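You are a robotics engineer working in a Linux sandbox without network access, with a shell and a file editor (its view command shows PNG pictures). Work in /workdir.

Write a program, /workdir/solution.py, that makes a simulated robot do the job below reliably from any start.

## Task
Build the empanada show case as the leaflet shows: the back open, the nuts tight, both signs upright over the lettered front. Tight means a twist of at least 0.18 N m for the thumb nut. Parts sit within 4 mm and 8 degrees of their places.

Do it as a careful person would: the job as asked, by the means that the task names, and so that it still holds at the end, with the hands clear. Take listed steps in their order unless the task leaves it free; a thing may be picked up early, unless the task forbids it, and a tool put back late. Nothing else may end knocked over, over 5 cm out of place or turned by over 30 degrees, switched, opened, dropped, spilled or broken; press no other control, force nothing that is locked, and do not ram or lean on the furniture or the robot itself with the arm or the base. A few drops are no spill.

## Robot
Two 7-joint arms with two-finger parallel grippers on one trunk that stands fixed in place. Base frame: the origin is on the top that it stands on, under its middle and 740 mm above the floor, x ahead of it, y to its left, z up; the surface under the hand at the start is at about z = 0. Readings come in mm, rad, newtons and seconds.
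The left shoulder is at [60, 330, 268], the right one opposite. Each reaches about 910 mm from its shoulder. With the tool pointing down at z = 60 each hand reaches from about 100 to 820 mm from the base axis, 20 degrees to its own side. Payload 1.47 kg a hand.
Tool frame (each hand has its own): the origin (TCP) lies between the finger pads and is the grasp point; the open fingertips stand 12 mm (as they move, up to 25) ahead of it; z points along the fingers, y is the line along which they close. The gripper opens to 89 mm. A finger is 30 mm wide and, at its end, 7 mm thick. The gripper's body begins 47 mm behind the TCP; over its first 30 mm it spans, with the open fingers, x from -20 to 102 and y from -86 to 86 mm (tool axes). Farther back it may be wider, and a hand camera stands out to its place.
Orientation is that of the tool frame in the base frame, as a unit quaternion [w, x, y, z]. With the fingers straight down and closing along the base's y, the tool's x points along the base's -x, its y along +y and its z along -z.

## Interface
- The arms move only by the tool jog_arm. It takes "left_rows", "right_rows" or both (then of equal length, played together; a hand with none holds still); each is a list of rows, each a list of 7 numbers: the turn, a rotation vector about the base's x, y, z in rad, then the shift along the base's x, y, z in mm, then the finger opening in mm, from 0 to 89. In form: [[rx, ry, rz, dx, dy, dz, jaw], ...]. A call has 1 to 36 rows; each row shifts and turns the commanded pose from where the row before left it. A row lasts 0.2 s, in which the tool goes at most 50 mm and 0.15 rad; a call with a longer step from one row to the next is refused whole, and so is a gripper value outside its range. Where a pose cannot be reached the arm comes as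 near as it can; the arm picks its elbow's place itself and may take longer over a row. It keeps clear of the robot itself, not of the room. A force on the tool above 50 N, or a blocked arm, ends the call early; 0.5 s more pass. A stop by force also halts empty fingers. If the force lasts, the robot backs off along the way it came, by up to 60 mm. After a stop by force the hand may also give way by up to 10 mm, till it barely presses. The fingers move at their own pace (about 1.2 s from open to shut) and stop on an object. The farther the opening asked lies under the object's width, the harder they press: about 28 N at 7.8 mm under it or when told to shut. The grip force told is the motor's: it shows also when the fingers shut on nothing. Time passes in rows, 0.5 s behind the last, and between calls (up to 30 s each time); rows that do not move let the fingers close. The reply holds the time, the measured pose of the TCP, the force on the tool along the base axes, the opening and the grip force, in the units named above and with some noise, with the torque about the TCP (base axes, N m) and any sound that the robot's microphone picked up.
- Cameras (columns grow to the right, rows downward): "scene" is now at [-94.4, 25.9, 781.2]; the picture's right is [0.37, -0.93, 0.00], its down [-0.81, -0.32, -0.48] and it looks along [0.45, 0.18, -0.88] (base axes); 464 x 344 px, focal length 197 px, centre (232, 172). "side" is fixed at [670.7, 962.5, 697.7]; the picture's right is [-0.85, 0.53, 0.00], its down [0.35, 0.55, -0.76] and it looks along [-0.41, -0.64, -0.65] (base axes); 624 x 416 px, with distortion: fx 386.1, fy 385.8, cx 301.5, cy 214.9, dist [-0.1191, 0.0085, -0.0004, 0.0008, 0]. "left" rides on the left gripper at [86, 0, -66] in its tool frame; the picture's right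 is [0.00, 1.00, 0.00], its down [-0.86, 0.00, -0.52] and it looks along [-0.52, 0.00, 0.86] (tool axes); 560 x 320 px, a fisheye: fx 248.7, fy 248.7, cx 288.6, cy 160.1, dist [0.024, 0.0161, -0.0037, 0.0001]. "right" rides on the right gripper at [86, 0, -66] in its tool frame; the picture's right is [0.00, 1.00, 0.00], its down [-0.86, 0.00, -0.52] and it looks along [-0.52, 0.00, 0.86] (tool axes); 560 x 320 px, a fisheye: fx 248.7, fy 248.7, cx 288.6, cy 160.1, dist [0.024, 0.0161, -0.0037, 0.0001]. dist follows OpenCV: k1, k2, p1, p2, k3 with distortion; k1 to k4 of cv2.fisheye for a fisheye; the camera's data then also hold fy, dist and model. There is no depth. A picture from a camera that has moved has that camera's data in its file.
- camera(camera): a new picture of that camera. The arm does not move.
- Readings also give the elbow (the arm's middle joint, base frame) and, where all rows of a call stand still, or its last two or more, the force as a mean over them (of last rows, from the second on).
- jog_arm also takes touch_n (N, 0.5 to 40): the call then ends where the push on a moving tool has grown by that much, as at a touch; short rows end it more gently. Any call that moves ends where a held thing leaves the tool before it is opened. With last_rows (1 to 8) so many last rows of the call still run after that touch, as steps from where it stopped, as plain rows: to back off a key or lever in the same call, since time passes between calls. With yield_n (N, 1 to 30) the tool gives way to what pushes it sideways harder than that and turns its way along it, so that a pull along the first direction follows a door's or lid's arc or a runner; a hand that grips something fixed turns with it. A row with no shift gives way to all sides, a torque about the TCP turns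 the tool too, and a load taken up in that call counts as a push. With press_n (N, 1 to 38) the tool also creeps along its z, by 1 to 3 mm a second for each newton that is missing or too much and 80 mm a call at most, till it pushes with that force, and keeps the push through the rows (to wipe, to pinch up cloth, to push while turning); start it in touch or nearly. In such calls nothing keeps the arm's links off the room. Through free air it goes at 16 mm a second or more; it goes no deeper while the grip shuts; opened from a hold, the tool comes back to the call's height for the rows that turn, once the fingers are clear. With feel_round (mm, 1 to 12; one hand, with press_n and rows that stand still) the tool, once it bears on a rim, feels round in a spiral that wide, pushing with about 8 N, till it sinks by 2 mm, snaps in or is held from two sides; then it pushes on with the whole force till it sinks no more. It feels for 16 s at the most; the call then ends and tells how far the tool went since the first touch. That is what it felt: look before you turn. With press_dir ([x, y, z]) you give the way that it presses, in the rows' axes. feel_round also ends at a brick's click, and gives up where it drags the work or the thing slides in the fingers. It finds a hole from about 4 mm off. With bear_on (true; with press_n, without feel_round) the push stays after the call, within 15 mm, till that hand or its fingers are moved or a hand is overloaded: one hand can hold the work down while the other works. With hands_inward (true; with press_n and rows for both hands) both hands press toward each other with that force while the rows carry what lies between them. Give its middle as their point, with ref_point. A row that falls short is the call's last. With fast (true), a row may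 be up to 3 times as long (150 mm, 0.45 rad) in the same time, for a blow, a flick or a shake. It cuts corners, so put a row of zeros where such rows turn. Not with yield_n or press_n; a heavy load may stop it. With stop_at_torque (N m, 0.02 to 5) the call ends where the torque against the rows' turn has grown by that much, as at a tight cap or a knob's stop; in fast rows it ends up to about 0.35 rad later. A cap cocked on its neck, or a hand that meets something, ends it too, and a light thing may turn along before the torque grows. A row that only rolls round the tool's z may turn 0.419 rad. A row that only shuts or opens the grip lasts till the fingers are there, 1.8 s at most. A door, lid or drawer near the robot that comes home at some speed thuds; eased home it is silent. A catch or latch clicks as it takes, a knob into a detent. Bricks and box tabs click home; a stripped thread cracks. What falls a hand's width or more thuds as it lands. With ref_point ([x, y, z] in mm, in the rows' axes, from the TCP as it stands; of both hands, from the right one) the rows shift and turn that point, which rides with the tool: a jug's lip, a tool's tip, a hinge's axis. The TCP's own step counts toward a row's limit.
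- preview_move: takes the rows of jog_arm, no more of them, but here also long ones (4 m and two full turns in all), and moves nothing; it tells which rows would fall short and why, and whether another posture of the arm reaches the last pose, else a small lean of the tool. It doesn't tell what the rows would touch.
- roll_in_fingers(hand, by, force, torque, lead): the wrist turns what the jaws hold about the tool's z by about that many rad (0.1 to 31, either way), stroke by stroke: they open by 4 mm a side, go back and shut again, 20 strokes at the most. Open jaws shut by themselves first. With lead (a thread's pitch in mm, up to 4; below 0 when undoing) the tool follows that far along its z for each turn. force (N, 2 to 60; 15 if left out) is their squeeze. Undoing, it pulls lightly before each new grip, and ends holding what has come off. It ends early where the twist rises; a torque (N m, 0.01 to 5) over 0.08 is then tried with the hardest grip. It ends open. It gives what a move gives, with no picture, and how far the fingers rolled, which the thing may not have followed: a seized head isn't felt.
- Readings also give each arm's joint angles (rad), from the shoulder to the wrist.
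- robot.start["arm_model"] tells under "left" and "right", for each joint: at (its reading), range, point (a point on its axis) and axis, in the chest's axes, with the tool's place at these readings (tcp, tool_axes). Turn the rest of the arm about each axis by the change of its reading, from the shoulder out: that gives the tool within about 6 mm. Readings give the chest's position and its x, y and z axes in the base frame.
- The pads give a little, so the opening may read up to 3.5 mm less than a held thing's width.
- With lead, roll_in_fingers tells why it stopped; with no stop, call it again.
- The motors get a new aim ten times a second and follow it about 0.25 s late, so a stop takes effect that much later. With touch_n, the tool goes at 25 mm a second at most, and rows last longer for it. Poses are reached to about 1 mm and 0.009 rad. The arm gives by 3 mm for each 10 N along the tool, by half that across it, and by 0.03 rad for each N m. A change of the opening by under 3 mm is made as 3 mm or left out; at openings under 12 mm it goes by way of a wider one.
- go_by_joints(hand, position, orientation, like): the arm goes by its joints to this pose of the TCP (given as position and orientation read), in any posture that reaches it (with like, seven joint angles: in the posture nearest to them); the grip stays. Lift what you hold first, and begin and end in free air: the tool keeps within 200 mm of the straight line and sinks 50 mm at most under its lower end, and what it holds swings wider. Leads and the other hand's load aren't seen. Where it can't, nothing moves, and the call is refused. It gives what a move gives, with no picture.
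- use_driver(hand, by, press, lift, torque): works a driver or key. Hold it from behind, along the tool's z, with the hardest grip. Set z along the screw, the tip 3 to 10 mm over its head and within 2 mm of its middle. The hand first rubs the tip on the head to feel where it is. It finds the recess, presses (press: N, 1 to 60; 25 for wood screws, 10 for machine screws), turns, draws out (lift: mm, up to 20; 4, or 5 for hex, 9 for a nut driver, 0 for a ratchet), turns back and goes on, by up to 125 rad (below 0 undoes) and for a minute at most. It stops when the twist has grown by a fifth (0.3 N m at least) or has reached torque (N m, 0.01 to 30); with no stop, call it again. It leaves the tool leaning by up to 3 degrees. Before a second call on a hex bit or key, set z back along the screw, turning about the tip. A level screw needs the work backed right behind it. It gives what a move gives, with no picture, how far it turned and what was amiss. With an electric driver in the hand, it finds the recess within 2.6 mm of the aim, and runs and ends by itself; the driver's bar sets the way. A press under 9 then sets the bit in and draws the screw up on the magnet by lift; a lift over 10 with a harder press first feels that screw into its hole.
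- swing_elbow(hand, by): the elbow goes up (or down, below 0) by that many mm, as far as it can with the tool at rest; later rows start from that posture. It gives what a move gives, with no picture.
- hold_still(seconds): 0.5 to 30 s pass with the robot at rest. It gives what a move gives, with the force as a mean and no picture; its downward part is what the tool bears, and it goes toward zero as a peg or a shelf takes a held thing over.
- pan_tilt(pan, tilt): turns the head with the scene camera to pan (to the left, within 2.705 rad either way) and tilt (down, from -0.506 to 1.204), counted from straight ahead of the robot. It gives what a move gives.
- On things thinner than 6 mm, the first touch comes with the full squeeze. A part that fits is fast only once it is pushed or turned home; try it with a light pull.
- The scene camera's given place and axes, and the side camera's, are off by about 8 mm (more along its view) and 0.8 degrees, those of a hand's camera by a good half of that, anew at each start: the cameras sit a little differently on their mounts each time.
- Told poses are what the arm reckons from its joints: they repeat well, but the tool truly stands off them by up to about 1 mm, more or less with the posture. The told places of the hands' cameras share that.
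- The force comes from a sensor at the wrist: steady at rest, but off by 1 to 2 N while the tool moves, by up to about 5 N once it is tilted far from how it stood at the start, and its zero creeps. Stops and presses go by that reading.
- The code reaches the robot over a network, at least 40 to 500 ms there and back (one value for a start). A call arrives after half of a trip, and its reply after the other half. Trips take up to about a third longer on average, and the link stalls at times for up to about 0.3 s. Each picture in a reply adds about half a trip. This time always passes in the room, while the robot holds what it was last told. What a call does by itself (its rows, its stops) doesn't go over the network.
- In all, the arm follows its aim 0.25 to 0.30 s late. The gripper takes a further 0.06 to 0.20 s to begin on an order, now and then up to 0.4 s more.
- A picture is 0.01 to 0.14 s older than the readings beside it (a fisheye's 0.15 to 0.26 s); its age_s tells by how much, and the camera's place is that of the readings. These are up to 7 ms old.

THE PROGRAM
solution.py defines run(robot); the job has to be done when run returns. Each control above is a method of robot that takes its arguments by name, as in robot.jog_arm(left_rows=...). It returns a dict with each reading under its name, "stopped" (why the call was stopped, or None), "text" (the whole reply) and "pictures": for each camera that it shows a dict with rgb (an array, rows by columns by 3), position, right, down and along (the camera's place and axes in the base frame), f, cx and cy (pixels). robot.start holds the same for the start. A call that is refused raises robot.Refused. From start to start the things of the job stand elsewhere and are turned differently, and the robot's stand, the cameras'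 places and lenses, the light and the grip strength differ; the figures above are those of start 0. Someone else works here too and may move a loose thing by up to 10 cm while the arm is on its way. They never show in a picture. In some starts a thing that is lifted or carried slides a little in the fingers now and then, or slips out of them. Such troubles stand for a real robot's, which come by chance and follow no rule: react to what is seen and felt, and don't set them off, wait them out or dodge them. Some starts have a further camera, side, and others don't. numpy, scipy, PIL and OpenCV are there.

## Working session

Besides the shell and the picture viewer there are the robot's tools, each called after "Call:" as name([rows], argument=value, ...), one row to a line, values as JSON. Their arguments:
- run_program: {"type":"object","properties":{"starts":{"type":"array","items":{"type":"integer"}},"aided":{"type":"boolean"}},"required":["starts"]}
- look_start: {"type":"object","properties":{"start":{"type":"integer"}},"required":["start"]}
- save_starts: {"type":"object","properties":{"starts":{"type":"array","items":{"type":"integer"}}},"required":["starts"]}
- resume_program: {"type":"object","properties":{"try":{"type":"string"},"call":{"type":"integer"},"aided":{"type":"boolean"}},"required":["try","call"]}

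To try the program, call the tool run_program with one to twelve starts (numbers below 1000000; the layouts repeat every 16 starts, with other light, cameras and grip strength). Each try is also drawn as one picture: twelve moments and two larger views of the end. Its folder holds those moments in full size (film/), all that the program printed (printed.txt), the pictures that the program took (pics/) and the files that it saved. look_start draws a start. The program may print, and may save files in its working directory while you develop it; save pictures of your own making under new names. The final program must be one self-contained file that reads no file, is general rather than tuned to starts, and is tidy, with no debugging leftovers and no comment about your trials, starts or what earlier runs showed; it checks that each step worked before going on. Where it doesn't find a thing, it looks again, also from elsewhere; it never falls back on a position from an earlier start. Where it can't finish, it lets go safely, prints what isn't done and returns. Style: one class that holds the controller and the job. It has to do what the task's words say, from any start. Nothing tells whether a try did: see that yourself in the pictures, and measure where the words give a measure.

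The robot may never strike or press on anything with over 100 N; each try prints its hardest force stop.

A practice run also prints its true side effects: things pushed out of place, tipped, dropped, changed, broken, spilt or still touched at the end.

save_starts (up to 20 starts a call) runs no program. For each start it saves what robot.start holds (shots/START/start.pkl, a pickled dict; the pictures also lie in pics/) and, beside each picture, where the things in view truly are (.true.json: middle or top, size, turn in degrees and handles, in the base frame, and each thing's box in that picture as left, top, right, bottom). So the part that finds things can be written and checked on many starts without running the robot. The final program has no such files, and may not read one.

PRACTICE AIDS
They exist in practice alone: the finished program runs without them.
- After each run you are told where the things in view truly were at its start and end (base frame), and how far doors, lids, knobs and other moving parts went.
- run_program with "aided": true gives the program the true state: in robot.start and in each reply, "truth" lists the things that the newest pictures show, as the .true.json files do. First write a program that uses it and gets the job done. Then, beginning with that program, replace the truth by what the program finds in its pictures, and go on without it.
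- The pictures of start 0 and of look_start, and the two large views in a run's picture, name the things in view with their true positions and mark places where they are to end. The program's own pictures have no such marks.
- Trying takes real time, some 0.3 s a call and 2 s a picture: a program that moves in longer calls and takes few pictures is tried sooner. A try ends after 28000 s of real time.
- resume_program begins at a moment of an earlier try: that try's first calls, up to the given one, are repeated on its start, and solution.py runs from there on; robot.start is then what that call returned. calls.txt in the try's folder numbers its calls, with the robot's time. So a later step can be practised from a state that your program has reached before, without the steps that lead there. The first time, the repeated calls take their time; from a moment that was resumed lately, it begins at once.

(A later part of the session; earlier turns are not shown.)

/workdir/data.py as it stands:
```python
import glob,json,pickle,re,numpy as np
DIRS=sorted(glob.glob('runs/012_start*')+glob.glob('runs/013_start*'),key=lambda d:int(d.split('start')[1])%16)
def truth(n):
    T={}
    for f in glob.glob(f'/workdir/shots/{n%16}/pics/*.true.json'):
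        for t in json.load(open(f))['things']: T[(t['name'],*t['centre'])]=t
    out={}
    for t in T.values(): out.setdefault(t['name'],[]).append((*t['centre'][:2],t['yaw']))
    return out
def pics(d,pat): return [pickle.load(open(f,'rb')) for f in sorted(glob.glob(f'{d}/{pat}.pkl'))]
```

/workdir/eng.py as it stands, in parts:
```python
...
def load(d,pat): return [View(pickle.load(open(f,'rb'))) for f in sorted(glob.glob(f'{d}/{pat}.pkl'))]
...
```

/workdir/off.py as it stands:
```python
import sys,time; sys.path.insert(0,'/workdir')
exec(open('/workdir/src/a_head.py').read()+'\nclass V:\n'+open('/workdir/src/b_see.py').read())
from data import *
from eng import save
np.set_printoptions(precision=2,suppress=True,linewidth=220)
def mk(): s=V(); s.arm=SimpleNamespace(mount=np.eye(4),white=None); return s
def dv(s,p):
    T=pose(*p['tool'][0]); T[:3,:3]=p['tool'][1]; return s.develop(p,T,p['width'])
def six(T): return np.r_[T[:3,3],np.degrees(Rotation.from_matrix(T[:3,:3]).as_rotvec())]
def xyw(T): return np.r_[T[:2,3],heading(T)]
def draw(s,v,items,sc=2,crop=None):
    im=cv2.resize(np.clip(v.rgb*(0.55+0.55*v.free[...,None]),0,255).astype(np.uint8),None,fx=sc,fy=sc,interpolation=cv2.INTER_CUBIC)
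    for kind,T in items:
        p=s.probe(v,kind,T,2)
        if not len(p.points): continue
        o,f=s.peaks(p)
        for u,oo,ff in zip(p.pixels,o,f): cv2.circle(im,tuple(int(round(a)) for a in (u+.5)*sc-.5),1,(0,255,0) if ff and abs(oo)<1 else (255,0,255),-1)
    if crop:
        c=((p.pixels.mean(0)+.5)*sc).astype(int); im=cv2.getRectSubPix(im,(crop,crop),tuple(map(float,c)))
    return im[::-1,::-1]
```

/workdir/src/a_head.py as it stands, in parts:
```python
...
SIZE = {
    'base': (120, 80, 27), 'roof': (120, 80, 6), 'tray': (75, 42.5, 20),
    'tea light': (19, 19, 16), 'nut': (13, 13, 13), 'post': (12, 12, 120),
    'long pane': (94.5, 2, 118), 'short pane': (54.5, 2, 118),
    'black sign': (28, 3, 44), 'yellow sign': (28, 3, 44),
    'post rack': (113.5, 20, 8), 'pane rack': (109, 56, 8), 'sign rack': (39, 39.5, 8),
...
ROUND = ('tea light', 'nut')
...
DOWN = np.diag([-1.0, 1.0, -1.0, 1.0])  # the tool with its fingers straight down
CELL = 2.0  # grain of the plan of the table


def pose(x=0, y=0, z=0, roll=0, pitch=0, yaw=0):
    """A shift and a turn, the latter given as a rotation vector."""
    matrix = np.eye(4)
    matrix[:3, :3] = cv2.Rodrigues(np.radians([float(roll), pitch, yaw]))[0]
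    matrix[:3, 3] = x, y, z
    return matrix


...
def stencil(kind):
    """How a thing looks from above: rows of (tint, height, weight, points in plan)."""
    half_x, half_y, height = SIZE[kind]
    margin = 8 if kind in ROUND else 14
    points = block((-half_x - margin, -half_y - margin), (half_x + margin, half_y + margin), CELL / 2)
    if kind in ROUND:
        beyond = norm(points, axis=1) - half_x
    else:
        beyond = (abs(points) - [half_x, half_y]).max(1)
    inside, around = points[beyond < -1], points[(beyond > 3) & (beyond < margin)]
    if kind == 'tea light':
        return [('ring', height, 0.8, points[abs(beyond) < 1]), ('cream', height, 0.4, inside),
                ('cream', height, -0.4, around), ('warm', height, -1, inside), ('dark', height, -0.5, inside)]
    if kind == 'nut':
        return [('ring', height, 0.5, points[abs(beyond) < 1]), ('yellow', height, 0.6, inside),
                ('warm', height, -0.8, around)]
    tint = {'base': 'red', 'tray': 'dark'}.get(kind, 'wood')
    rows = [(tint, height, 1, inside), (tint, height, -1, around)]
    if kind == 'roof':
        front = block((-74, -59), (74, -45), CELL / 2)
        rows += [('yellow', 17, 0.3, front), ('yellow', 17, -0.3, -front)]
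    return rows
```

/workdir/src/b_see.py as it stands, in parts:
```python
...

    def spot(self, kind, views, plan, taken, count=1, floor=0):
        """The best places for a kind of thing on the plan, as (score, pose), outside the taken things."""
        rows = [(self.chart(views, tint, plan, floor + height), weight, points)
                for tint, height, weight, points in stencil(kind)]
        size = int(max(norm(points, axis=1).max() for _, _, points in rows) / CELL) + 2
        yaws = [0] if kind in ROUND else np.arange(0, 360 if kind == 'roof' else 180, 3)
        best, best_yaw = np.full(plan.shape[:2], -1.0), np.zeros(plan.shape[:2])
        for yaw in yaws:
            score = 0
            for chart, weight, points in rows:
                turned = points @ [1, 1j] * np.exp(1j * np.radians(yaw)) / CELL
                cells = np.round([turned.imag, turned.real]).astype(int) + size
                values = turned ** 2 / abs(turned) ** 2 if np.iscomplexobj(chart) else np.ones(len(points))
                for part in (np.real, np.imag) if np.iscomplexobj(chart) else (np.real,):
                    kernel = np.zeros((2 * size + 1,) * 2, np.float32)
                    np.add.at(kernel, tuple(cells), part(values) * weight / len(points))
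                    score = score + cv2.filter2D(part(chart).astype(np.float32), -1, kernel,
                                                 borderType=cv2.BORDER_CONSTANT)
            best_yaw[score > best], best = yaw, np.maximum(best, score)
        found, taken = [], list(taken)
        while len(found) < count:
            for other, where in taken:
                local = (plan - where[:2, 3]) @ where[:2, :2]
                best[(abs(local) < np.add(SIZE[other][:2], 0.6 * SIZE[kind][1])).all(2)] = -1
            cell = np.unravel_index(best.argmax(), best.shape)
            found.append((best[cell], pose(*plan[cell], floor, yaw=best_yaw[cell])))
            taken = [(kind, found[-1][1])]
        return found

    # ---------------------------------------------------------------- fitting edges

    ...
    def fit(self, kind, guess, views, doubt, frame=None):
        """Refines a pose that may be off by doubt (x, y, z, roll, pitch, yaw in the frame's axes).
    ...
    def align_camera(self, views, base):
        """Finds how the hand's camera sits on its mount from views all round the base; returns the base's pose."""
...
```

View /workdir/start0/pics/000_scene.png

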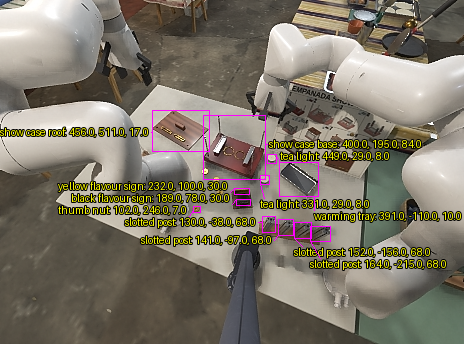

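View /workdir/start0/pics/000_side.png

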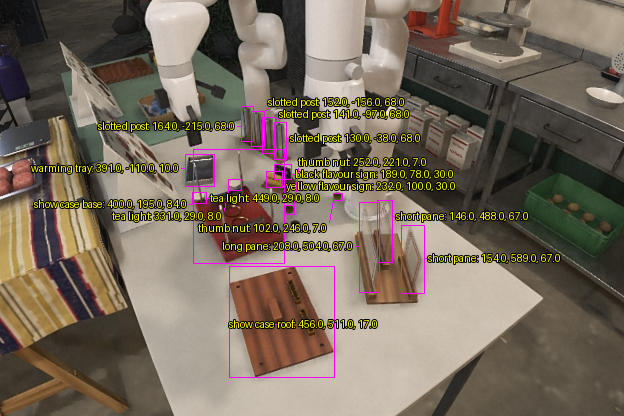

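```bash
cd /workdir && ls runs runs/012_start1 shots/0 shots/0/pics && cat show.py lg.sh && python3 -c "
import json;print(json.dumps(json.load(open('shots/0/pics/000_scene.true.json')))[:5000])" ; python3 -c "
import pickle;s=pickle.load(open('shots/0/start.pkl','rb'));print(s['arm_model']); print(s['text'])"
```

```text
runs:
002_start0
003_start0
004_start0
005_start0
006_start0
007_start0
008_start0
009_start0
010_start0
011_start0
012_start1
012_start2
012_start3
012_start4
013_start16
013_start21
013_start22
013_start23
013_start24
013_start25
013_start26
013_start27
013_start28
013_start29
013_start30
013_start31

runs/012_start1:
calls.txt
cl0.pkl
cl0.png
cl1.pkl
cl1.png
cl2.pkl
cl2.png
cl3.pkl
cl3.png
cr0.pkl
cr0.png
cr1.pkl
cr1.png
cr2.pkl
cr2.png
cr3.pkl
cr3.png
film
film.png
log.txt
pics
printed.txt
sl0.pkl
sl0.png
sl1.pkl
sl1.png
sl2.pkl
sl2.png
sl3.pkl
sl3.png
sl4.pkl
sl4.png
solution.py
sr0.pkl
sr0.png
sr1.pkl
sr1.png

shots/0:
pics
start.pkl

shots/0/pics:
000_left.json
000_left.png
000_left.true.json
000_right.json
000_right.png
000_right.true.json
000_scene.json
000_scene.png
000_scene.true.json
000_side.json
000_side.png
000_side.true.json
import sys,cv2,numpy as np
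# show.py out cols scale files...   (hand pictures are turned upright)
out,cols,sc=sys.argv[1],int(sys.argv[2]),float(sys.argv[3])
ims=[]
for f in sys.argv[4:]:
    i=cv2.imread(f)
    if i.shape[:2]==(320,560): i=i[::-1,::-1]
    i=cv2.resize(i,None,fx=sc,fy=sc,interpolation=cv2.INTER_CUBIC)
    cv2.putText(i,f.split('/')[-1][:-4],(5,16),0,0.55,(0,255,255),1)
    ims.append(i)
h=max(i.shape[0] for i in ims); w=max(i.shape[1] for i in ims)
M=np.zeros(((len(ims)+cols-1)//cols*h,cols*w,3),np.uint8)
for k,i in enumerate(ims): M[(k//cols)*h:(k//cols)*h+i.shape[0],(k%cols)*w:(k%cols)*w+i.shape[1]]=i
cv2.imwrite(out,M)
#!/bin/bash
sed -e 's/ \[[-0-9. ]*\]$//' $1 | grep -v "^STOPPED\|    dq" | sed -e 's/; the commanded pose now lies.*//; s/: the force on the tool changed by as much as was asked/ TOUCH/; s/  */ /g' | cut -c1-300
{"time_s": 0.0, "things": [{"name": "show case base", "centre": [400.0, 195.0, 84.0], "size": [240.0, 160.0, 167.0], "yaw": -93.0, "tilt": 0, "foot_top_z": [0.0, 167.0], "box": [203, 115, 265, 179]}, {"name": "tea light", "centre": [331.0, 29.0, 8.0], "size": [38.0, 38.0, 16.0], "yaw": -100.0, "tilt": 0, "foot_top_z": [0.0, 16.0], "box": [260, 175, 269, 184]}, {"name": "tea light", "centre": [449.0, 29.0, 8.0], "size": [38.0, 38.0, 16.0], "yaw": -87.0, "tilt": 0, "foot_top_z": [0.0, 16.0], "box": [267, 154, 276, 163]}, {"name": "warming tray", "centre": [391.0, -110.0, 10.0], "size": [150.0, 85.0, 20.0], "yaw": -112.0, "tilt": 0, "foot_top_z": [0.0, 20.0], "box": [279, 162, 318, 196]}, {"name": "slotted post", "centre": [130.0, -38.0, 68.0], "size": [24.0, 24.0, 120.0], "yaw": -79.0, "tilt": 0, "foot_top_z": [8.0, 128.0], "box": [262, 216, 275, 232]}, {"name": "slotted post", "centre": [141.0, -97.0, 68.0], "size": [24.0, 24.0, 120.0], "yaw": -79.0, "tilt":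 0, "foot_top_z": [8.0, 128.0], "box": [278, 219, 293, 235]}, {"name": "slotted post", "centre": [152.0, -156.0, 68.0], "size": [24.0, 24.0, 120.0], "yaw": -79.0, "tilt": 0, "foot_top_z": [8.0, 128.0], "box": [294, 222, 311, 238]}, {"name": "slotted post", "centre": [164.0, -215.0, 68.0], "size": [24.0, 24.0, 120.0], "yaw": -79.0, "tilt": 0, "foot_top_z": [8.0, 128.0], "box": [310, 226, 330, 241]}, {"name": "long pane", "centre": [208.0, 504.0, 67.0], "size": [189.0, 4.0, 118.0], "yaw": -121.0, "tilt": 0, "foot_top_z": [8.0, 126.0]}, {"name": "short pane", "centre": [146.0, 488.0, 67.0], "size": [109.0, 4.0, 118.0], "yaw": -121.0, "tilt": 0, "foot_top_z": [8.0, 126.0]}, {"name": "short pane", "centre": [154.0, 589.0, 67.0], "size": [109.0, 4.0, 118.0], "yaw": -121.0, "tilt": 0, "foot_top_z": [8.0, 126.0]}, {"name": "show case roof", "centre": [456.0, 511.0, 17.0], "size": [240.0, 160.0, 34.0], "yaw": -103.0, "tilt": 0, "foot_top_z": [0.0, 34.0], "box": [152, 110, 209, 151]}, {"name": "black flavour sign", "centre": [189.0, 78.0, 30.0], "size": [56.0, 6.0, 44.0], "yaw": -63.0, "tilt": 0, "foot_top_z": [8.0, 52.0], "box": [236, 199, 250, 205]}, {"name": "yellow flavour sign", "centre": [232.0, 100.0, 30.0], "size": [56.0, 6.0, 44.0], "yaw": -63.0, "tilt": 0, "foot_top_z": [8.0, 52.0], "box": [234, 188, 249, 194]}, {"name": "thumb nut", "centre": [102.0, 246.0, 7.0], "size": [26.0, 26.0, 13.0], "yaw": -112.0, "tilt": 0, "foot_top_z": [0.0, 13.0], "box": [193, 206, 200, 212]}, {"name": "thumb nut", "centre": [252.0, 221.0, 7.0], "size": [26.0, 26.0, 13.0], "yaw": -89.0, "tilt": 0, "foot_top_z": [0.0, 13.0]}]}
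{'left': {'at': [-0.68766, -0.41033, 0.05725, 2.06542, 0.02339, 1.48632, 2.5042], 'range': [[-3.05433, 3.05433], [-2.02458, 2.05949], [-3.05433, 3.05433], [-0.05236, 3.15905], [-3.05433, 3.05433], [-1.65806, 3.10669], [-3.05433, 3.05433]], 'point': [[60.0, 330.0, 0.0], [60.0, 330.0, 0.0], [-30.3, 255.8, 268.7], [8.7, 284.0, 289.6], [289.4, 489.5, 337.7], [289.4, 489.5, 337.7], [350.5, 534.7, 240.7]], 'axis': [[0.0, 0.0, -1.0], [-0.6348, 0.7727, 0.0], [0.3082, 0.2532, -0.917], [-0.5932, 0.8048, 0.0228], [-0.8009, -0.5927, 0.0849], [-0.5949, 0.8038, -0.0005], [0.0001, 0.0007, 1.0]], 'slides': [False, False, False, False, False, False, False], 'tcp': [350.5, 534.6, 90.9], 'tool_axes': [[-1.0, 0.0001, 0.0001], [0.0001, 1.0, -0.0007], [-0.0001, -0.0007, -1.0]]}, 'right': {'at': [0.7491, 0.35273, 0.0857, 1.5125, -0.03176, 1.27671, -2.30087], 'range': [[-3.05433, 3.05433], [-2.02458, 2.05949], [-3.05433, 3.05433], [-0.05236, 3.15905], [-3.05433, 3.05433], [-1.65806, 3.10669], [-3.05433, 3.05433]], 'point': [[60.0, -330.0, 0.0], [60.0, -330.0, 0.0], [134.1, -261.1, 275.0], [167.0, -224.3, 256.9], [403.0, 34.5, 232.1], [403.0, 34.5, 232.1], [453.9, 91.1, 135.2]], 'axis': [[0.0, 0.0, 1.0], [-0.681, 0.7323, 0.0], [0.253, 0.2353, 0.9384], [-0.7373, 0.6749, 0.0296], [0.64, 0.7119, -0.289], [-0.7438, 0.6684, -0.0008], [0.0012, 0.0002, -1.0]], 'slides': [False, False, False, False, False, False, False], 'tcp': [454.1, 91.1, -14.6], 'tool_axes': [[-1.0, 0.0019, -0.0012], [0.0019, 1.0, 0.0002], [0.0012, 0.0002, -1.0]]}}
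time: 0.0
left_position: [350.6, 534.5, 358.7]
left_orientation: [0.0, 0.0, 1.0, 0.0]
left_ft_force: [0.0, 0.0, 0.0]
left_torque: [0.0, 0.0, 0.0]
left_width: 88.8
left_gripper_force: 0.1
left_joint angles: [-0.688, -0.41, 0.058, 2.065, 0.023, 1.487, 2.505]
left_elbow: [9.1, 283.8, 558.0]
right_position: [454.2, 91.2, 253.4]
right_orientation: [0.001, 0.001, 1.0, 0.0]
right_ft_force: [0.0, 0.0, 0.0]
right_torque: [0.0, 0.0, 0.0]
right_width: 88.8
right_gripper_force: 0.1
right_joint angles: [0.749, 0.353, 0.086, 1.513, -0.031, 1.276, -2.3]
right_elbow: [167.0, -223.9, 525.3]
chest position: [0.1, -0.1, 268.0]
chest axes: [[1.0, -0.0004, 0.0], [0.0004, 1.0, 0.0], [0.0, 0.0, 1.0]]
head pan, tilt: [0.375, 1.065]
```

```bash
cd /workdir && python3 show.py v/a.png 3 1 runs/012_start1/sl?.png runs/012_start1/cl?.png runs/012_start1/sr?.png
```

```text
(no output)
```

View /workdir/v/a.png

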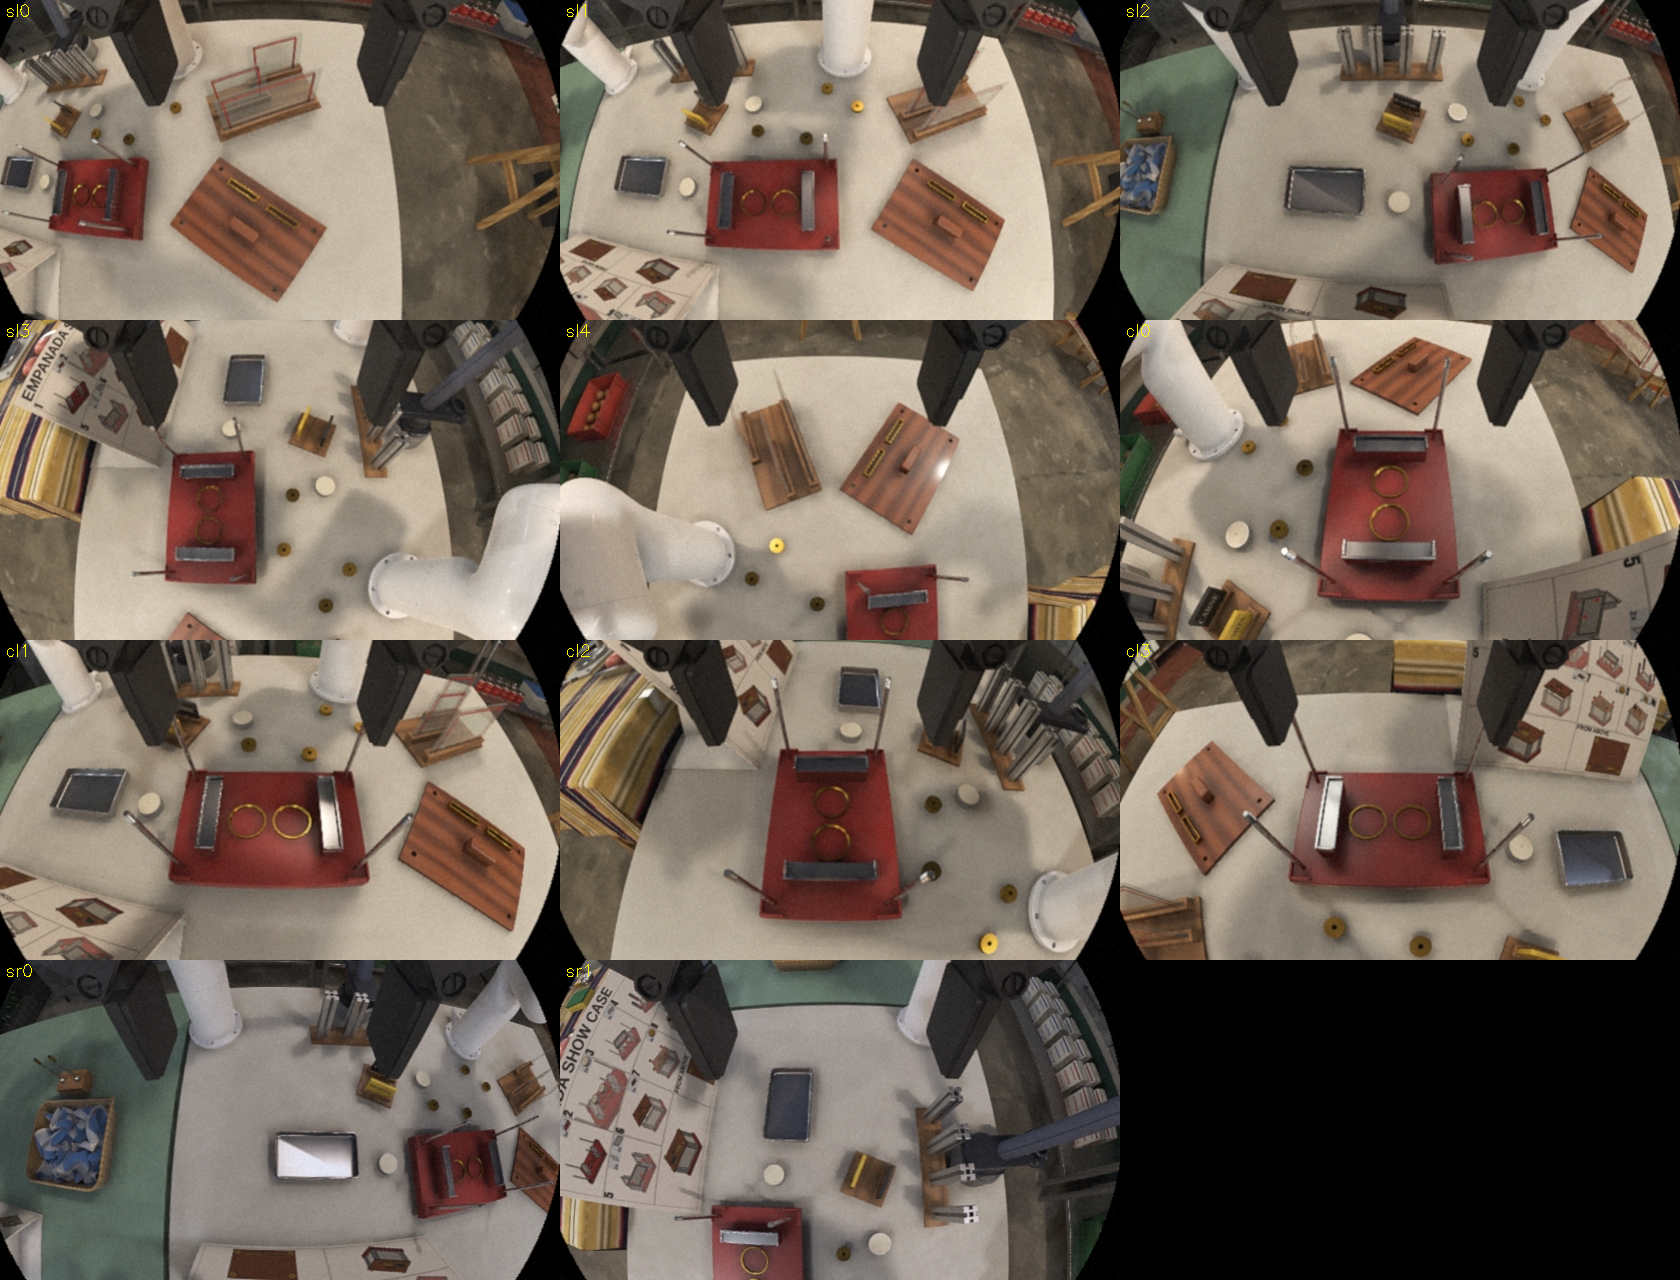

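```bash
cd /workdir && cat > t.py <<'E'
from off import *
ims=[]; out={}; old=pickle.load(open('cal.pkl','rb'))
for d in DIRS:
    n=int(d.split('start')[1]); T=truth(n); s=mk(); t0=time.time()
    S=[dv(s,p) for p in pics(d,'sl?')]; C=[dv(s,p) for p in pics(d,'cl?')]
    s.arm.mount,b=old[d]
    b1=s.align_camera(C+S,b); q=s.fit('bare base',b1,C,(1,1,0,0,0,1))[1]
    print(n,xyw(b)-T['show case base'][0],xyw(b1)-T['show case base'][0],round(q,2),six(s.arm.mount),round(time.time()-t0,1))
    out[d]=(s.arm.mount,b1)
pickle.dump(out,open('cal.pkl','wb'))
E
python3 t.py
```

```text
16 [-0.28  0.01 -0.14] [-0.19  0.03 -0.  ] 0.92 [ 2.52  2.7   0.83 -0.17 -0.26 -0.23] 0.8
1 [-0.44 -0.56 -0.61] [-0.34 -0.68 -0.3 ] 0.9 [-2.58  0.08  2.31  0.54  0.25 -0.14] 0.8
2 [ 0.21  1.03 -0.18] [ 0.28  1.04 -0.06] 0.91 [ 1.38  1.66 -9.66  0.13 -0.32 -0.16] 0.7
3 [-0.49  0.81 -0.6 ] [-0.44  0.74 -0.55] 0.88 [-1.82  5.79  5.6   0.68  0.11  0.58] 0.9
4 [ 0.22  0.47 -0.  ] [0.41 0.43 0.35] 0.93 [-2.44 -1.85  8.32 -0.16 -0.31 -0.28] 0.7
21 [-0.46 -0.59 -0.  ] [-0.45 -0.61 -0.22] 0.88 [ 4.31  2.96 -4.12 -0.07 -0.42  0.42] 0.8
22 [-0.54  0.01 -0.58] [-0.45  0.   -0.62] 0.92 [-1.16 -0.42 -5.6  -0.16 -0.45 -0.48] 0.7
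23 [ 0.22 -0.38 -0.3 ] [ 0.23 -0.47 -0.18] 0.91 [-0.3   2.16 -2.94 -0.66  0.07  0.02] 0.6
24 [-0.35 -0.94 -0.58] [-0.27 -1.   -0.57] 0.93 [ 0.3   1.59  0.37 -0.08 -0.46 -0.1 ] 0.8
25 [-1.03 -0.2  -0.26] [-0.76 -0.49  0.32] 0.88 [-1.45 -0.36 -1.94  0.72  0.05 -0.18] 0.8
26 [ 0.49 -1.04 -0.26] [ 0.7  -1.12  0.15] 0.9 [-0.42 -4.69  3.61  0.06  0.04  0.31] 0.8
27 [ 0.05  0.33 -0.44] [ 0.05  0.37 -0.36] 0.92 [ 3.47  1.39 -5.43  0.06  0.04  0.03] 0.8
28 [-0.19 -0.33 -0.31] [-0.18 -0.34 -0.24] 0.9 [ 3.05  4.85 -2.14 -0.27 -0.26 -0.01] 1.0
29 [-0.44  0.21  0.14] [-0.47  0.14  0.18] 0.91 [-2.86  4.7   1.7  -0.21 -0.06 -0.  ] 0.9
30 [ 0.56 -0.08  0.27] [ 0.7  -0.11  0.29] 0.92 [ 1.9  -1.93 -0.28 -0.34 -0.02  0.64] 0.9
31 [-0.8   0.43 -0.06] [-0.73  0.55  0.05] 0.91 [ 1.41 -0.25  4.4   0.33 -0.36 -0.59] 1.0
```

```bash
cd /workdir && cat > t2.py <<'E'
from off import *
cal=pickle.load(open('cal.pkl','rb'))
NAMES={'roof':'show case roof','tray':'warming tray','tea light':'tea light','nut':'thumb nut'}
def rack_truth(T):
    out={}
    P=np.array(T.get('slotted post',[]))
    if len(P)==4: out['post rack']=[(*P[:,:2].mean(0),P[0,2])]
    if 'long pane' in T:
        x,y,w=T['long pane'][0]; out['pane rack']=[xyw(pose(x,y,yaw=w)@pose(0,-45))]
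    if 'black flavour sign' in T:
        x,y,w=T['black flavour sign'][0]; out['sign rack']=[xyw(pose(x,y,yaw=w)@pose(0,24))]
    for k,v in NAMES.items(): out[k]=T.get(v,[])
    return out
def err(w,L,kind):
    if not len(L): return 'na'
    L=np.array(L); i=norm(L[:,:2]-w[:2,3],axis=1).argmin(); e=xyw(w)-L[i]; m=360 if kind=='roof' else 180
    e[2]=0 if kind in ROUND else (e[2]+m/2)%m-m/2
    return '(%.0f %.0f %.0f)'%tuple(e) if norm(e[:2])<30 else 'FAR(%.0f %.0f)'%tuple(w[:2,3])
if __name__=='__main__':
  out={}
  for d in DIRS:
    n=int(d.split('start')[1]); T=rack_truth(truth(n)); s=mk(); t0=time.time()
    S=[dv(s,p) for p in pics(d,'sl?')]; s.arm.mount,b=cal[d]
    plan=np.dstack(np.meshgrid(np.arange(0,640,CELL),np.arange(-360,720,CELL)))
    taken=[('base',b)]; print(n,end=' ')
    for kind,c in (('roof',1),('pane rack',1),('post rack',1),('sign rack',1),('tray',1),('tea light',2),('nut',4)):
        f=s.spot(kind,S,plan,taken,c+1)
        print(kind,*['%.2f%s'%(sc,err(w,T.get(kind,[]),kind)) for sc,w in f[:-1]],'[%.2f]'%f[-1][0],end=' ')
        taken+=[(kind,w) for _,w in f[:-1]]
    print(round(time.time()-t0,1)); out[d]=taken
  pickle.dump(out,open('spots.pkl','wb'))
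E
python3 t2.py
```

```text
Still running in the background as job /tmp/bash_jobs.1000/f69a4d4d131c (pid 2825).
```

```bash
cat /tmp/bash_jobs.1000/f69a4d4d131c/stdout; kill -- -$(cat /tmp/bash_jobs.1000/f69a4d4d131c/pid); nproc; uptime
```

```text
2
 18:20:28 up  2:12,  0 users,  load average: 1.92, 1.70, 1.04
```

```bash
cd /workdir && python3 - <<'E'
import re
s=open('src/b_see.py').read()
a=s.index('    def spot('); b=s.index('    # ---------------------------------------------------------------- fitting edges')
s=s[:a]+'''    def spot(self, kind, views, taken, count=1, area=TABLE, floor=0):
        """The best places for a kind of thing in an area, as (score, pose), outside the taken things."""
        cell = 1.5 if kind in ROUND else 4
        plan = np.dstack(np.meshgrid(*(np.arange(low, high, cell) for low, high in zip(*area))))
        layers = []
        for tint, height, weight, points in stencil(kind):
            chart, points = self.chart(views, tint, plan, floor + height), points @ [1, 1j] / cell
            if tint == 'ring':
                doubled = weight * points ** 2 / abs(points) ** 2
                layers += [(chart.real, doubled.real, points), (chart.imag, doubled.imag, points)]
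            else:
                layers.append((chart, np.full(len(points), weight), points))
        half = int(max(abs(points).max() for _, _, points in layers)) + 2
        size = 2 * half + 1
        best, best_yaw = np.full(plan.shape[:2], -1.0), np.zeros(plan.shape[:2])
        for yaw in [0] if kind in ROUND else range(0, 360 if kind == 'roof' else 180, 4):
            score = 0
            for chart, weights, points in layers:
                turned = np.round(points * np.exp(1j * np.radians(yaw)) + half * (1 + 1j))
                kernel = np.bincount((turned.imag * size + turned.real).astype(int), weights, size ** 2) / len(points)
                score += cv2.filter2D(np.float32(chart), -1, kernel.reshape(size, size), borderType=cv2.BORDER_CONSTANT)
            best_yaw[score > best], best = yaw, np.maximum(best, score)
        found = []
        while len(found) < count:
            for other, where in taken:
                local = (plan - where[:2, 3]) @ where[:2, :2]
                best[(abs(local) < np.add(SIZE[other][:2], 0.6 * SIZE[kind][1])).all(2)] = -1
            index = np.unravel_index(best.argmax(), best.shape)
            found.append((best[index], pose(*plan[index], floor, yaw=best_yaw[index])))
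            taken = [(kind, found[-1][1])]
        return found

'''+s[b:]
open('src/b_see.py','w').write(s)
s=open('src/a_head.py').read()
s=s.replace("CELL = 2.0  # grain of the plan of the table\n","TABLE = ((0, -360), (640, 720))  # the area in which things are sought\n")
s=s.replace("(half_x + margin, half_y + margin), CELL / 2)","(half_x + margin, half_y + margin), margin / 10)").replace("(74, -45), CELL / 2)","(74, -45), 1)")
open('src/a_head.py','w').write(s)
E
sed -i 's/s.spot(kind,S,plan,taken,c+1)/s.spot(kind,S,taken,c+1)/; /plan=np.dstack/d' t2.py; sed -i 's/^import sys,time;/import os; os.environ["OPENBLAS_NUM_THREADS"]="1"; import sys,time;/' off.py; timeout 500 python3 -u t2.py
```

```text
16 roof 0.99(0 1 -1) [0.45] pane rack 0.50(3 -3 1) [0.35] post rack 0.64(5 6 -1) [0.42] sign rack 0.61(2 3 -1) [0.45] tray 0.73(-3 -2 0) [0.35] tea light 0.69(0 -0 0) 0.68(-0 -0 0) [0.24] nut 0.98(2 0 0) 0.94(2 1 0) 0.93FAR(273 285) 0.92FAR(204 184) [0.17] 17.6
1 roof 1.02(0 0 0) [0.49] pane rack 0.66(1 -1 1) [0.30] post rack 0.59(7 3 2) [0.43] sign rack 0.68(2 1 89) [0.47] tray 0.77(3 1 0) [0.41] tea light 0.84(0 -0 0) 0.84(0 -1 0) [0.30] nut 0.93(2 0 0) 0.90FAR(278 252) 0.86(0 1 0) 0.82FAR(261 153) [0.22] 14.8
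2 roof 1.00(0 0 1) [0.36] pane rack 0.46(2 -1 0) [0.27] post rack 0.57(7 7 1) [0.46] sign rack 0.57(4 4 -90) [0.44] tray 0.78(1 3 1) [0.28] tea light 0.95(0 1 0) 0.86(-0 1 0) [0.29] nut 0.99(2 0 0) 0.93FAR(150 190) 0.90FAR(225 284) 0.78(0 1 0) [0.19] 17.1
3 roof 1.02(-1 -1 1) [0.32] pane rack 0.41(3 1 -1) [0.26] post rack 0.56(4 8 0) [0.39] sign rack 0.52(4 4 -89) [0.42] tray 0.59(2 1 -2) [0.46] tea light 0.96(0 1 0) 0.92(0 0 0) [0.18] nut 0.93(2 2 0) 0.87FAR(162 192) 0.87(2 0 0) 0.75FAR(208 314) [0.16] 15.8
4 roof 0.90(-1 -2 -1) [0.48] pane rack 0.62(1 -2 0) [0.30] post rack 0.61(6 5 -1) [0.44] sign rack 0.57(6 3 -89) [0.48] tray 0.67(0 0 0) [0.41] tea light 0.88(2 0 0) 0.82(2 1 0) [0.15] nut 0.95FAR(147 208) 0.90FAR(230 214) 0.82(2 1 0) 0.82(2 0 0) [0.16] 16.3
21 roof 0.97(-1 -2 -2) [0.50] pane rack 0.67(-1 -2 2) [0.27] post rack 0.44FAR(552 -240) [0.40] sign rack 0.62(4 0 -87) [0.36] tray 0.73(-1 1 1) [0.34] tea light 0.97(-0 0 0) 0.87(-1 -0 0) [0.19] nut 0.91FAR(256 164) 0.90FAR(224 258) 0.88(0 -0 0) 0.82(-0 -1 0) [0.20] 15.4
22 roof 1.00(1 -2 2) [0.45] pane rack 0.58(2 2 -1) [0.28] post rack 0.59(6 3 1) [0.43] sign rack 0.62(2 4 -88) [0.49] tray 0.67(1 5 -3) [0.38] tea light 0.84(-0 1 0) 0.79(-0 2 0) [0.30] nut 0.97FAR(170 270) 0.86FAR(249 226) 0.80(1 2 0) 0.69(1 0 0) [0.14] 16.6
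23 roof 0.94(1 1 1) [0.39] pane rack 0.50(-1 -1 1) [0.27] post rack 0.58(5 6 1) [0.44] sign rack 0.61(4 4 -1) [0.48] tray 0.72(3 1 0) [0.39] tea light 0.92(0 -0 0) 0.87(-0 0 0) [0.26] nut 0.93FAR(180 291) 0.91(0 0 0) 0.85FAR(243 254) 0.82(0 -1 0) [0.20] 15.4
24 roof 1.02(1 -2 -1) [0.42] pane rack 0.52(3 -3 1) [0.34] post rack 0.61(6 4 -2) [0.42] sign rack 0.64(4 2 -89) [0.48] tray 0.72(3 -1 1) [0.39] tea light 0.90(-0 -0 0) 0.77(-0 -0 0) [0.35] nut 0.99FAR(146 243) 0.94(2 -2 0) 0.90FAR(219 202) 0.85(2 -1 0) [0.18] 15.2
25 roof 1.03(1 -2 0) [0.49] pane rack 0.69(-1 0 1) [0.28] post rack 0.60(2 3 2) [0.44] sign rack 0.60(0 4 1) [0.45] tray 0.70(0 -1 -1) [0.42] tea light 0.81(-2 0 0) 0.76(-2 0 0) [0.23] nut 0.91(0 -1 0) 0.90FAR(198 291) 0.89FAR(141 189) 0.88(0 -2 0) [0.19] 17.7
26 roof 0.99(1 0 1) [0.39] pane rack 0.51(3 -1 0) [0.23] post rack 0.44FAR(556 -268) [0.31] sign rack 0.63(1 4 89) [0.32] tray 0.71(-1 4 -1) [0.37] tea light 0.93(0 -0 0) 0.84(0 -2 0) [0.25] nut 0.91(2 -1 0) 0.88FAR(192 212) 0.88FAR(162 141) 0.80(1 -1 0) [0.17] 15.4
27 roof 0.99(1 1 1) [0.37] pane rack 0.43(3 1 3) [0.23] post rack 0.37FAR(480 -304) [0.35] sign rack 0.62(4 5 0) [0.34] tray 0.64(2 2 -2) [0.37] tea light 0.93(0 0 0) 0.82(0 0 0) [0.24] nut 0.98(2 1 0) 0.95(2 0 0) 0.91FAR(129 162) 0.86FAR(224 236) [0.15] 14.5
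28 roof 1.06(0 1 -1) [0.46] pane rack 0.57(2 -0 -1) [0.26] post rack 0.53(6 6 0) [0.42] sign rack 0.60(2 2 -89) [0.47] tray 0.63(0 1 0) [0.43] tea light 0.92(0 0 0) 0.76(0 -0 0) [0.19] nut 0.98FAR(142 258) 0.94(0 0 0) 0.93FAR(183 201) 0.81(-0 0 0) [0.17] 13.8
29 roof 0.99(0 -2 -1) [0.42] pane rack 0.57(-0 1 0) [0.25] post rack 0.55(3 5 1) [0.45] sign rack 0.57(0 3 -1) [0.48] tray 0.73(-1 3 1) [0.34] tea light 0.90(-0 2 0) 0.83(-0 1 0) [0.27] nut 0.97FAR(154 242) 0.91(0 0 0) 0.85FAR(224 285) 0.71(0 0 0) [0.16] 13.6
30 roof 0.98(2 -1 1) [0.43] pane rack 0.52(2 1 0) [0.31] post rack 0.62(6 6 1) [0.45] sign rack 0.65(3 -0 -89) [0.47] tray 0.74(3 2 1) [0.39] tea light 0.85(1 0 0) 0.74(1 -0 0) [0.24] nut 0.97(2 0 0) 0.92FAR(194 159) 0.90FAR(216 237) 0.77(2 -1 0) [0.17] 13.6
31 roof 1.02(-2 1 0) [0.39] pane rack 0.49(-2 -2 0) [0.26] post rack 0.40FAR(520 -292) [0.36] sign rack 0.68(-0 3 -90) [0.37] tray 0.64(2 4 -1) [0.42] tea light 0.78(-2 1 0) 0.67(-0 0 0) [0.32] nut 0.97FAR(166 268) 0.90FAR(268 298) 0.88(0 2 0) 0.80(-2 0 0) [0.20] 15.2
```

```bash
cd /workdir && cat runs/0*/printed.txt runs/*/log.txt | grep "TEXT\|REFUSED" | sed 's/[-0-9.]\+/N/g' | cut -c1-420 | sort | uniq -c | sort -rn | head -30; grep -h -A1 "commanded pose" runs/00[6-9]*/printed.txt | head -8 | cut -c1-420; ls runs/003_start0 runs/004_start0 | grep -v pkl | tr '\n' ' '; python3 - <<'E'
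from data import *
for n in range(16):
    T=truth(n); print(n,[ (k[:6],T[k][0]) for k in ('black flavour sign','long pane') if k in T], sorted(T.get('slotted post',[]))[::3])
E
```

```text
     21    TEXT ['stops so far: N, the hardest at N N']
     16    TEXT ["stopped in row N (left hand): the force on the tool changed by as much as was asked; the commanded pose now lies on the row's line, as far along as the tool got"]
      9    TEXT ["stopped in row N (right hand): the force on the tool changed by as much as was asked; the commanded pose now lies on the row's line, as far along as the tool got"]
      5    TEXT ['fingers rolled: N', 'strokes: N']
      5    TEXT ["right hand out of reach, approached as far as the arm can: row N (row N: the arm would meet the robot's body; short by N mm and N rad)"]
      4    TEXT ['stops so far: N, the hardest at N N', 'fingers rolled: N', 'strokes: N']
      3 REFUSED right [N  N N] N N [ N  N  N    N  N    N N] False it found no way there; nothing moved
      2    TEXT ['the left tool went since the first touch: [N, N, N]', 'stopped in row N (left hand): it sank and bears again, or is held from two sides; the commanded pose is now the measured one']
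      2    TEXT ['stops so far: N, the hardest at N N', "stopped in row N (left hand): the force on the tool changed by as much as was asked; the commanded pose now lies on the row's line, as far along as the tool got"]
      2    TEXT ['right hand out of reach, approached as far as the arm can: row N (row N: the arm would meet the other arm; short by N mm and N rad)']
      1 REFUSED right [N N N] N N [ N  N  N    N N    N N] False it found no way there; nothing moved
      1 REFUSED right [N N N] N N [ N  N  N    N N    N  N] False it found no way there; nothing moved
      1 REFUSED right [N N  N] N N [N N N   N N   N N] False it found no way there; nothing moved
      1 REFUSED right [N N  N  ] N N [ N  N  N    N  N    N  N ] False it found no way there; nothing moved
      1 REFUSED right [N   N N] N N [ N  N  N    N N    N N] False it found no way there; nothing moved
      1    TEXT ['the right tool went since the first touch: [N, N, N]', 'stopped in row N (right hand): it sank and bears again, or is held from two sides; the commanded pose is now the measured one']
      1    TEXT ['the left tool went since the first touch: [N, N, N]']
      1    TEXT ['the left tool went since the first touch: [N, N, N]', 'stops so far: N, the hardest at N N']
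      1    TEXT ['stops so far: N, the hardest at N N', 'stopped in row N (left hand): the force on the tool passed its limit at N N (the readings are from after the stop); the commanded pose is now the measured one']
      1    TEXT ['stopped in row N (right hand): the held thing left the tool; the commanded pose is now the measured one']
      1    TEXT ['right hand out of reach, approached as far as the arm can: row N (row N: joint N, N at its end (N is at the shoulder); short by N mm and N rad)']
      1    TEXT ['heard: thud, thud', 'stopped (left hand): the held thing left the tool; the commanded pose is now the measured one']
      1    TEXT ['every row is in reach']
   TEXT ['stopped in row 6 (right hand): the held thing left the tool; the commanded pose is now the measured one']
STOPPED stopped in row 6 (right hand): the held thing left the tool; the commanded pose is now the measured one
 17.0 r [331.4  29.4 230. ] err [ -0.1   0.2 -43.6] [0.08 0.08 0.2 ] F [-0.2, 0.2, 0.2] w 31.6 [ 0.92 -0.02  0.01  2.19  0.    0.97 -0.6 ]
--
   TEXT ["stopped in row 7 (right hand): the force on the tool changed by as much as was asked; the commanded pose now lies on the row's line, as far along as the tool got"]
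STOPPED stopped in row 7 (right hand): the force on the tool changed by as much as was asked; the commanded pose now lies on the row's line, as far along as the tool got
 26.4 r [401.6 223.9  48. ] err [0.3 0.  9.1] [-0.08  0.08  0.  ] F [-0.2, 0.1, 0.6] w 31.6 [ 0.99  0.81  0.04  1.36 -0.03  0.98 -0.48]
--
runs/003_start0: calls.txt film film.png jaw0.png jaw10.png jaw30.png jaw60.png lb0.png lb1.png lb2.png lb3.png lb4.png lb5.png nut0.png nut1.png pane0.png pane1.png pane2.png pane3.png pane4.png pane5.png pics post0.png post1.png post2.png post3.png printed.txt rb0.png rb1.png rb2.png rb3.png rb4.png rb5.png rb6.png rb7.png rb8.png rb9.png rb_c0.png rb_c1.png roof0.png roof1.png roof2.png roof3.png roof4.png sign0.png sign1.png sign2.png sign3.png sign4.png sign5.png solution.py tray0.png tray1.png tray2.png  runs/004_start0: calls.txt film film.png lb0.png lb1.png lb2.png lb3.png lb4.png lb5.png lb6.png pics post1.png post2.png post3.png post4.png printed.txt rb0.png rb1.png rb2.png rb4.png rb6.png rb7.png rb8.png rb9.png rb_c0.png rb_c1.png sign0.png sign1.png sign2.png sign3.png sign4.png solution.py tray0.png tray1.png tray2.png tray3.png 0 [('black ', (189.0, 78.0, -63.0)), ('long p', (208.0, 504.0, -121.0))] [(130.0, -38.0, -79.0), (164.0, -215.0, -79.0)]
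1 [('black ', (192.0, 32.0, -113.0)), ('long p', (233.0, 557.0, -69.0))] [(89.0, -89.0, -90.0), (89.0, 91.0, -90.0)]
2 [('black ', (133.0, 99.0, -78.0)), ('long p', (241.0, 539.0, -108.0))] [(181.0, -189.0, -93.0), (189.0, -9.0, -93.0)]
3 [('black ', (130.0, 95.0, -67.0)), ('long p', (221.0, 528.0, -99.0))] [(217.0, -14.0, -88.0), (222.0, -194.0, -88.0)]
4 [('black ', (134.0, 104.0, -79.0)), ('long p', (195.0, 554.0, -64.0))] [(195.0, -62.0, -75.0), (240.0, -236.0, -75.0)]
5 [('black ', (165.0, 70.0, -105.0)), ('long p', (251.0, 569.0, -70.0))] [(171.0, -206.0, -106.0), (221.0, -33.0, -106.0)]
6 [('black ', (182.0, 61.0, -84.0)), ('long p', (254.0, 547.0, -79.0))] [(109.0, -161.0, -93.0), (119.0, 18.0, -93.0)]
7 [('black ', (196.0, 71.0, -87.0)), ('long p', (217.0, 520.0, -81.0))] [(118.0, -200.0, -93.0), (128.0, -20.0, -93.0)]
8 [('black ', (180.0, 91.0, -83.0)), ('long p', (254.0, 542.0, -97.0))] [(123.0, -12.0, -58.0), (218.0, -165.0, -58.0)]
9 [('black ', (184.0, 102.0, -85.0)), ('long p', (234.0, 547.0, -65.0))] [(176.0, -55.0, -78.0), (212.0, -231.0, -78.0)]
10 [('black ', (168.0, 60.0, -109.0)), ('long p', (250.0, 479.0, -88.0))] [(68.0, -233.0, -123.0), (166.0, -83.0, -123.0)]
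11 [('black ', (141.0, 74.0, -128.0)), ('long p', (201.0, 524.0, -99.0))] [(108.0, -224.0, -125.0), (210.0, -76.0, -125.0)]
12 [('black ', (154.0, 107.0, -83.0)), ('long p', (222.0, 521.0, -79.0))] [(197.0, -223.0, -96.0), (216.0, -44.0, -96.0)]
13 [('black ', (140.0, 100.0, -79.0)), ('long p', (285.0, 581.0, -88.0))] [(221.0, -75.0, -85.0), (237.0, -255.0, -85.0)]
14 [('black ', (173.0, 84.0, -99.0)), ('long p', (227.0, 537.0, -88.0))] [(173.0, -43.0, -77.0), (214.0, -218.0, -77.0)]
15 [('black ', (196.0, 102.0, -122.0)), ('long p', (237.0, 524.0, -108.0))] [(131.0, -206.0, -115.0), (207.0, -43.0, -115.0)]
```

```bash
cd /workdir && python3 show.py v/a.png 3 1 runs/00[34]_start0/sign*.png runs/013_start{21,26,27,31}/sl[23].png | head
```

```text
(no output)
```

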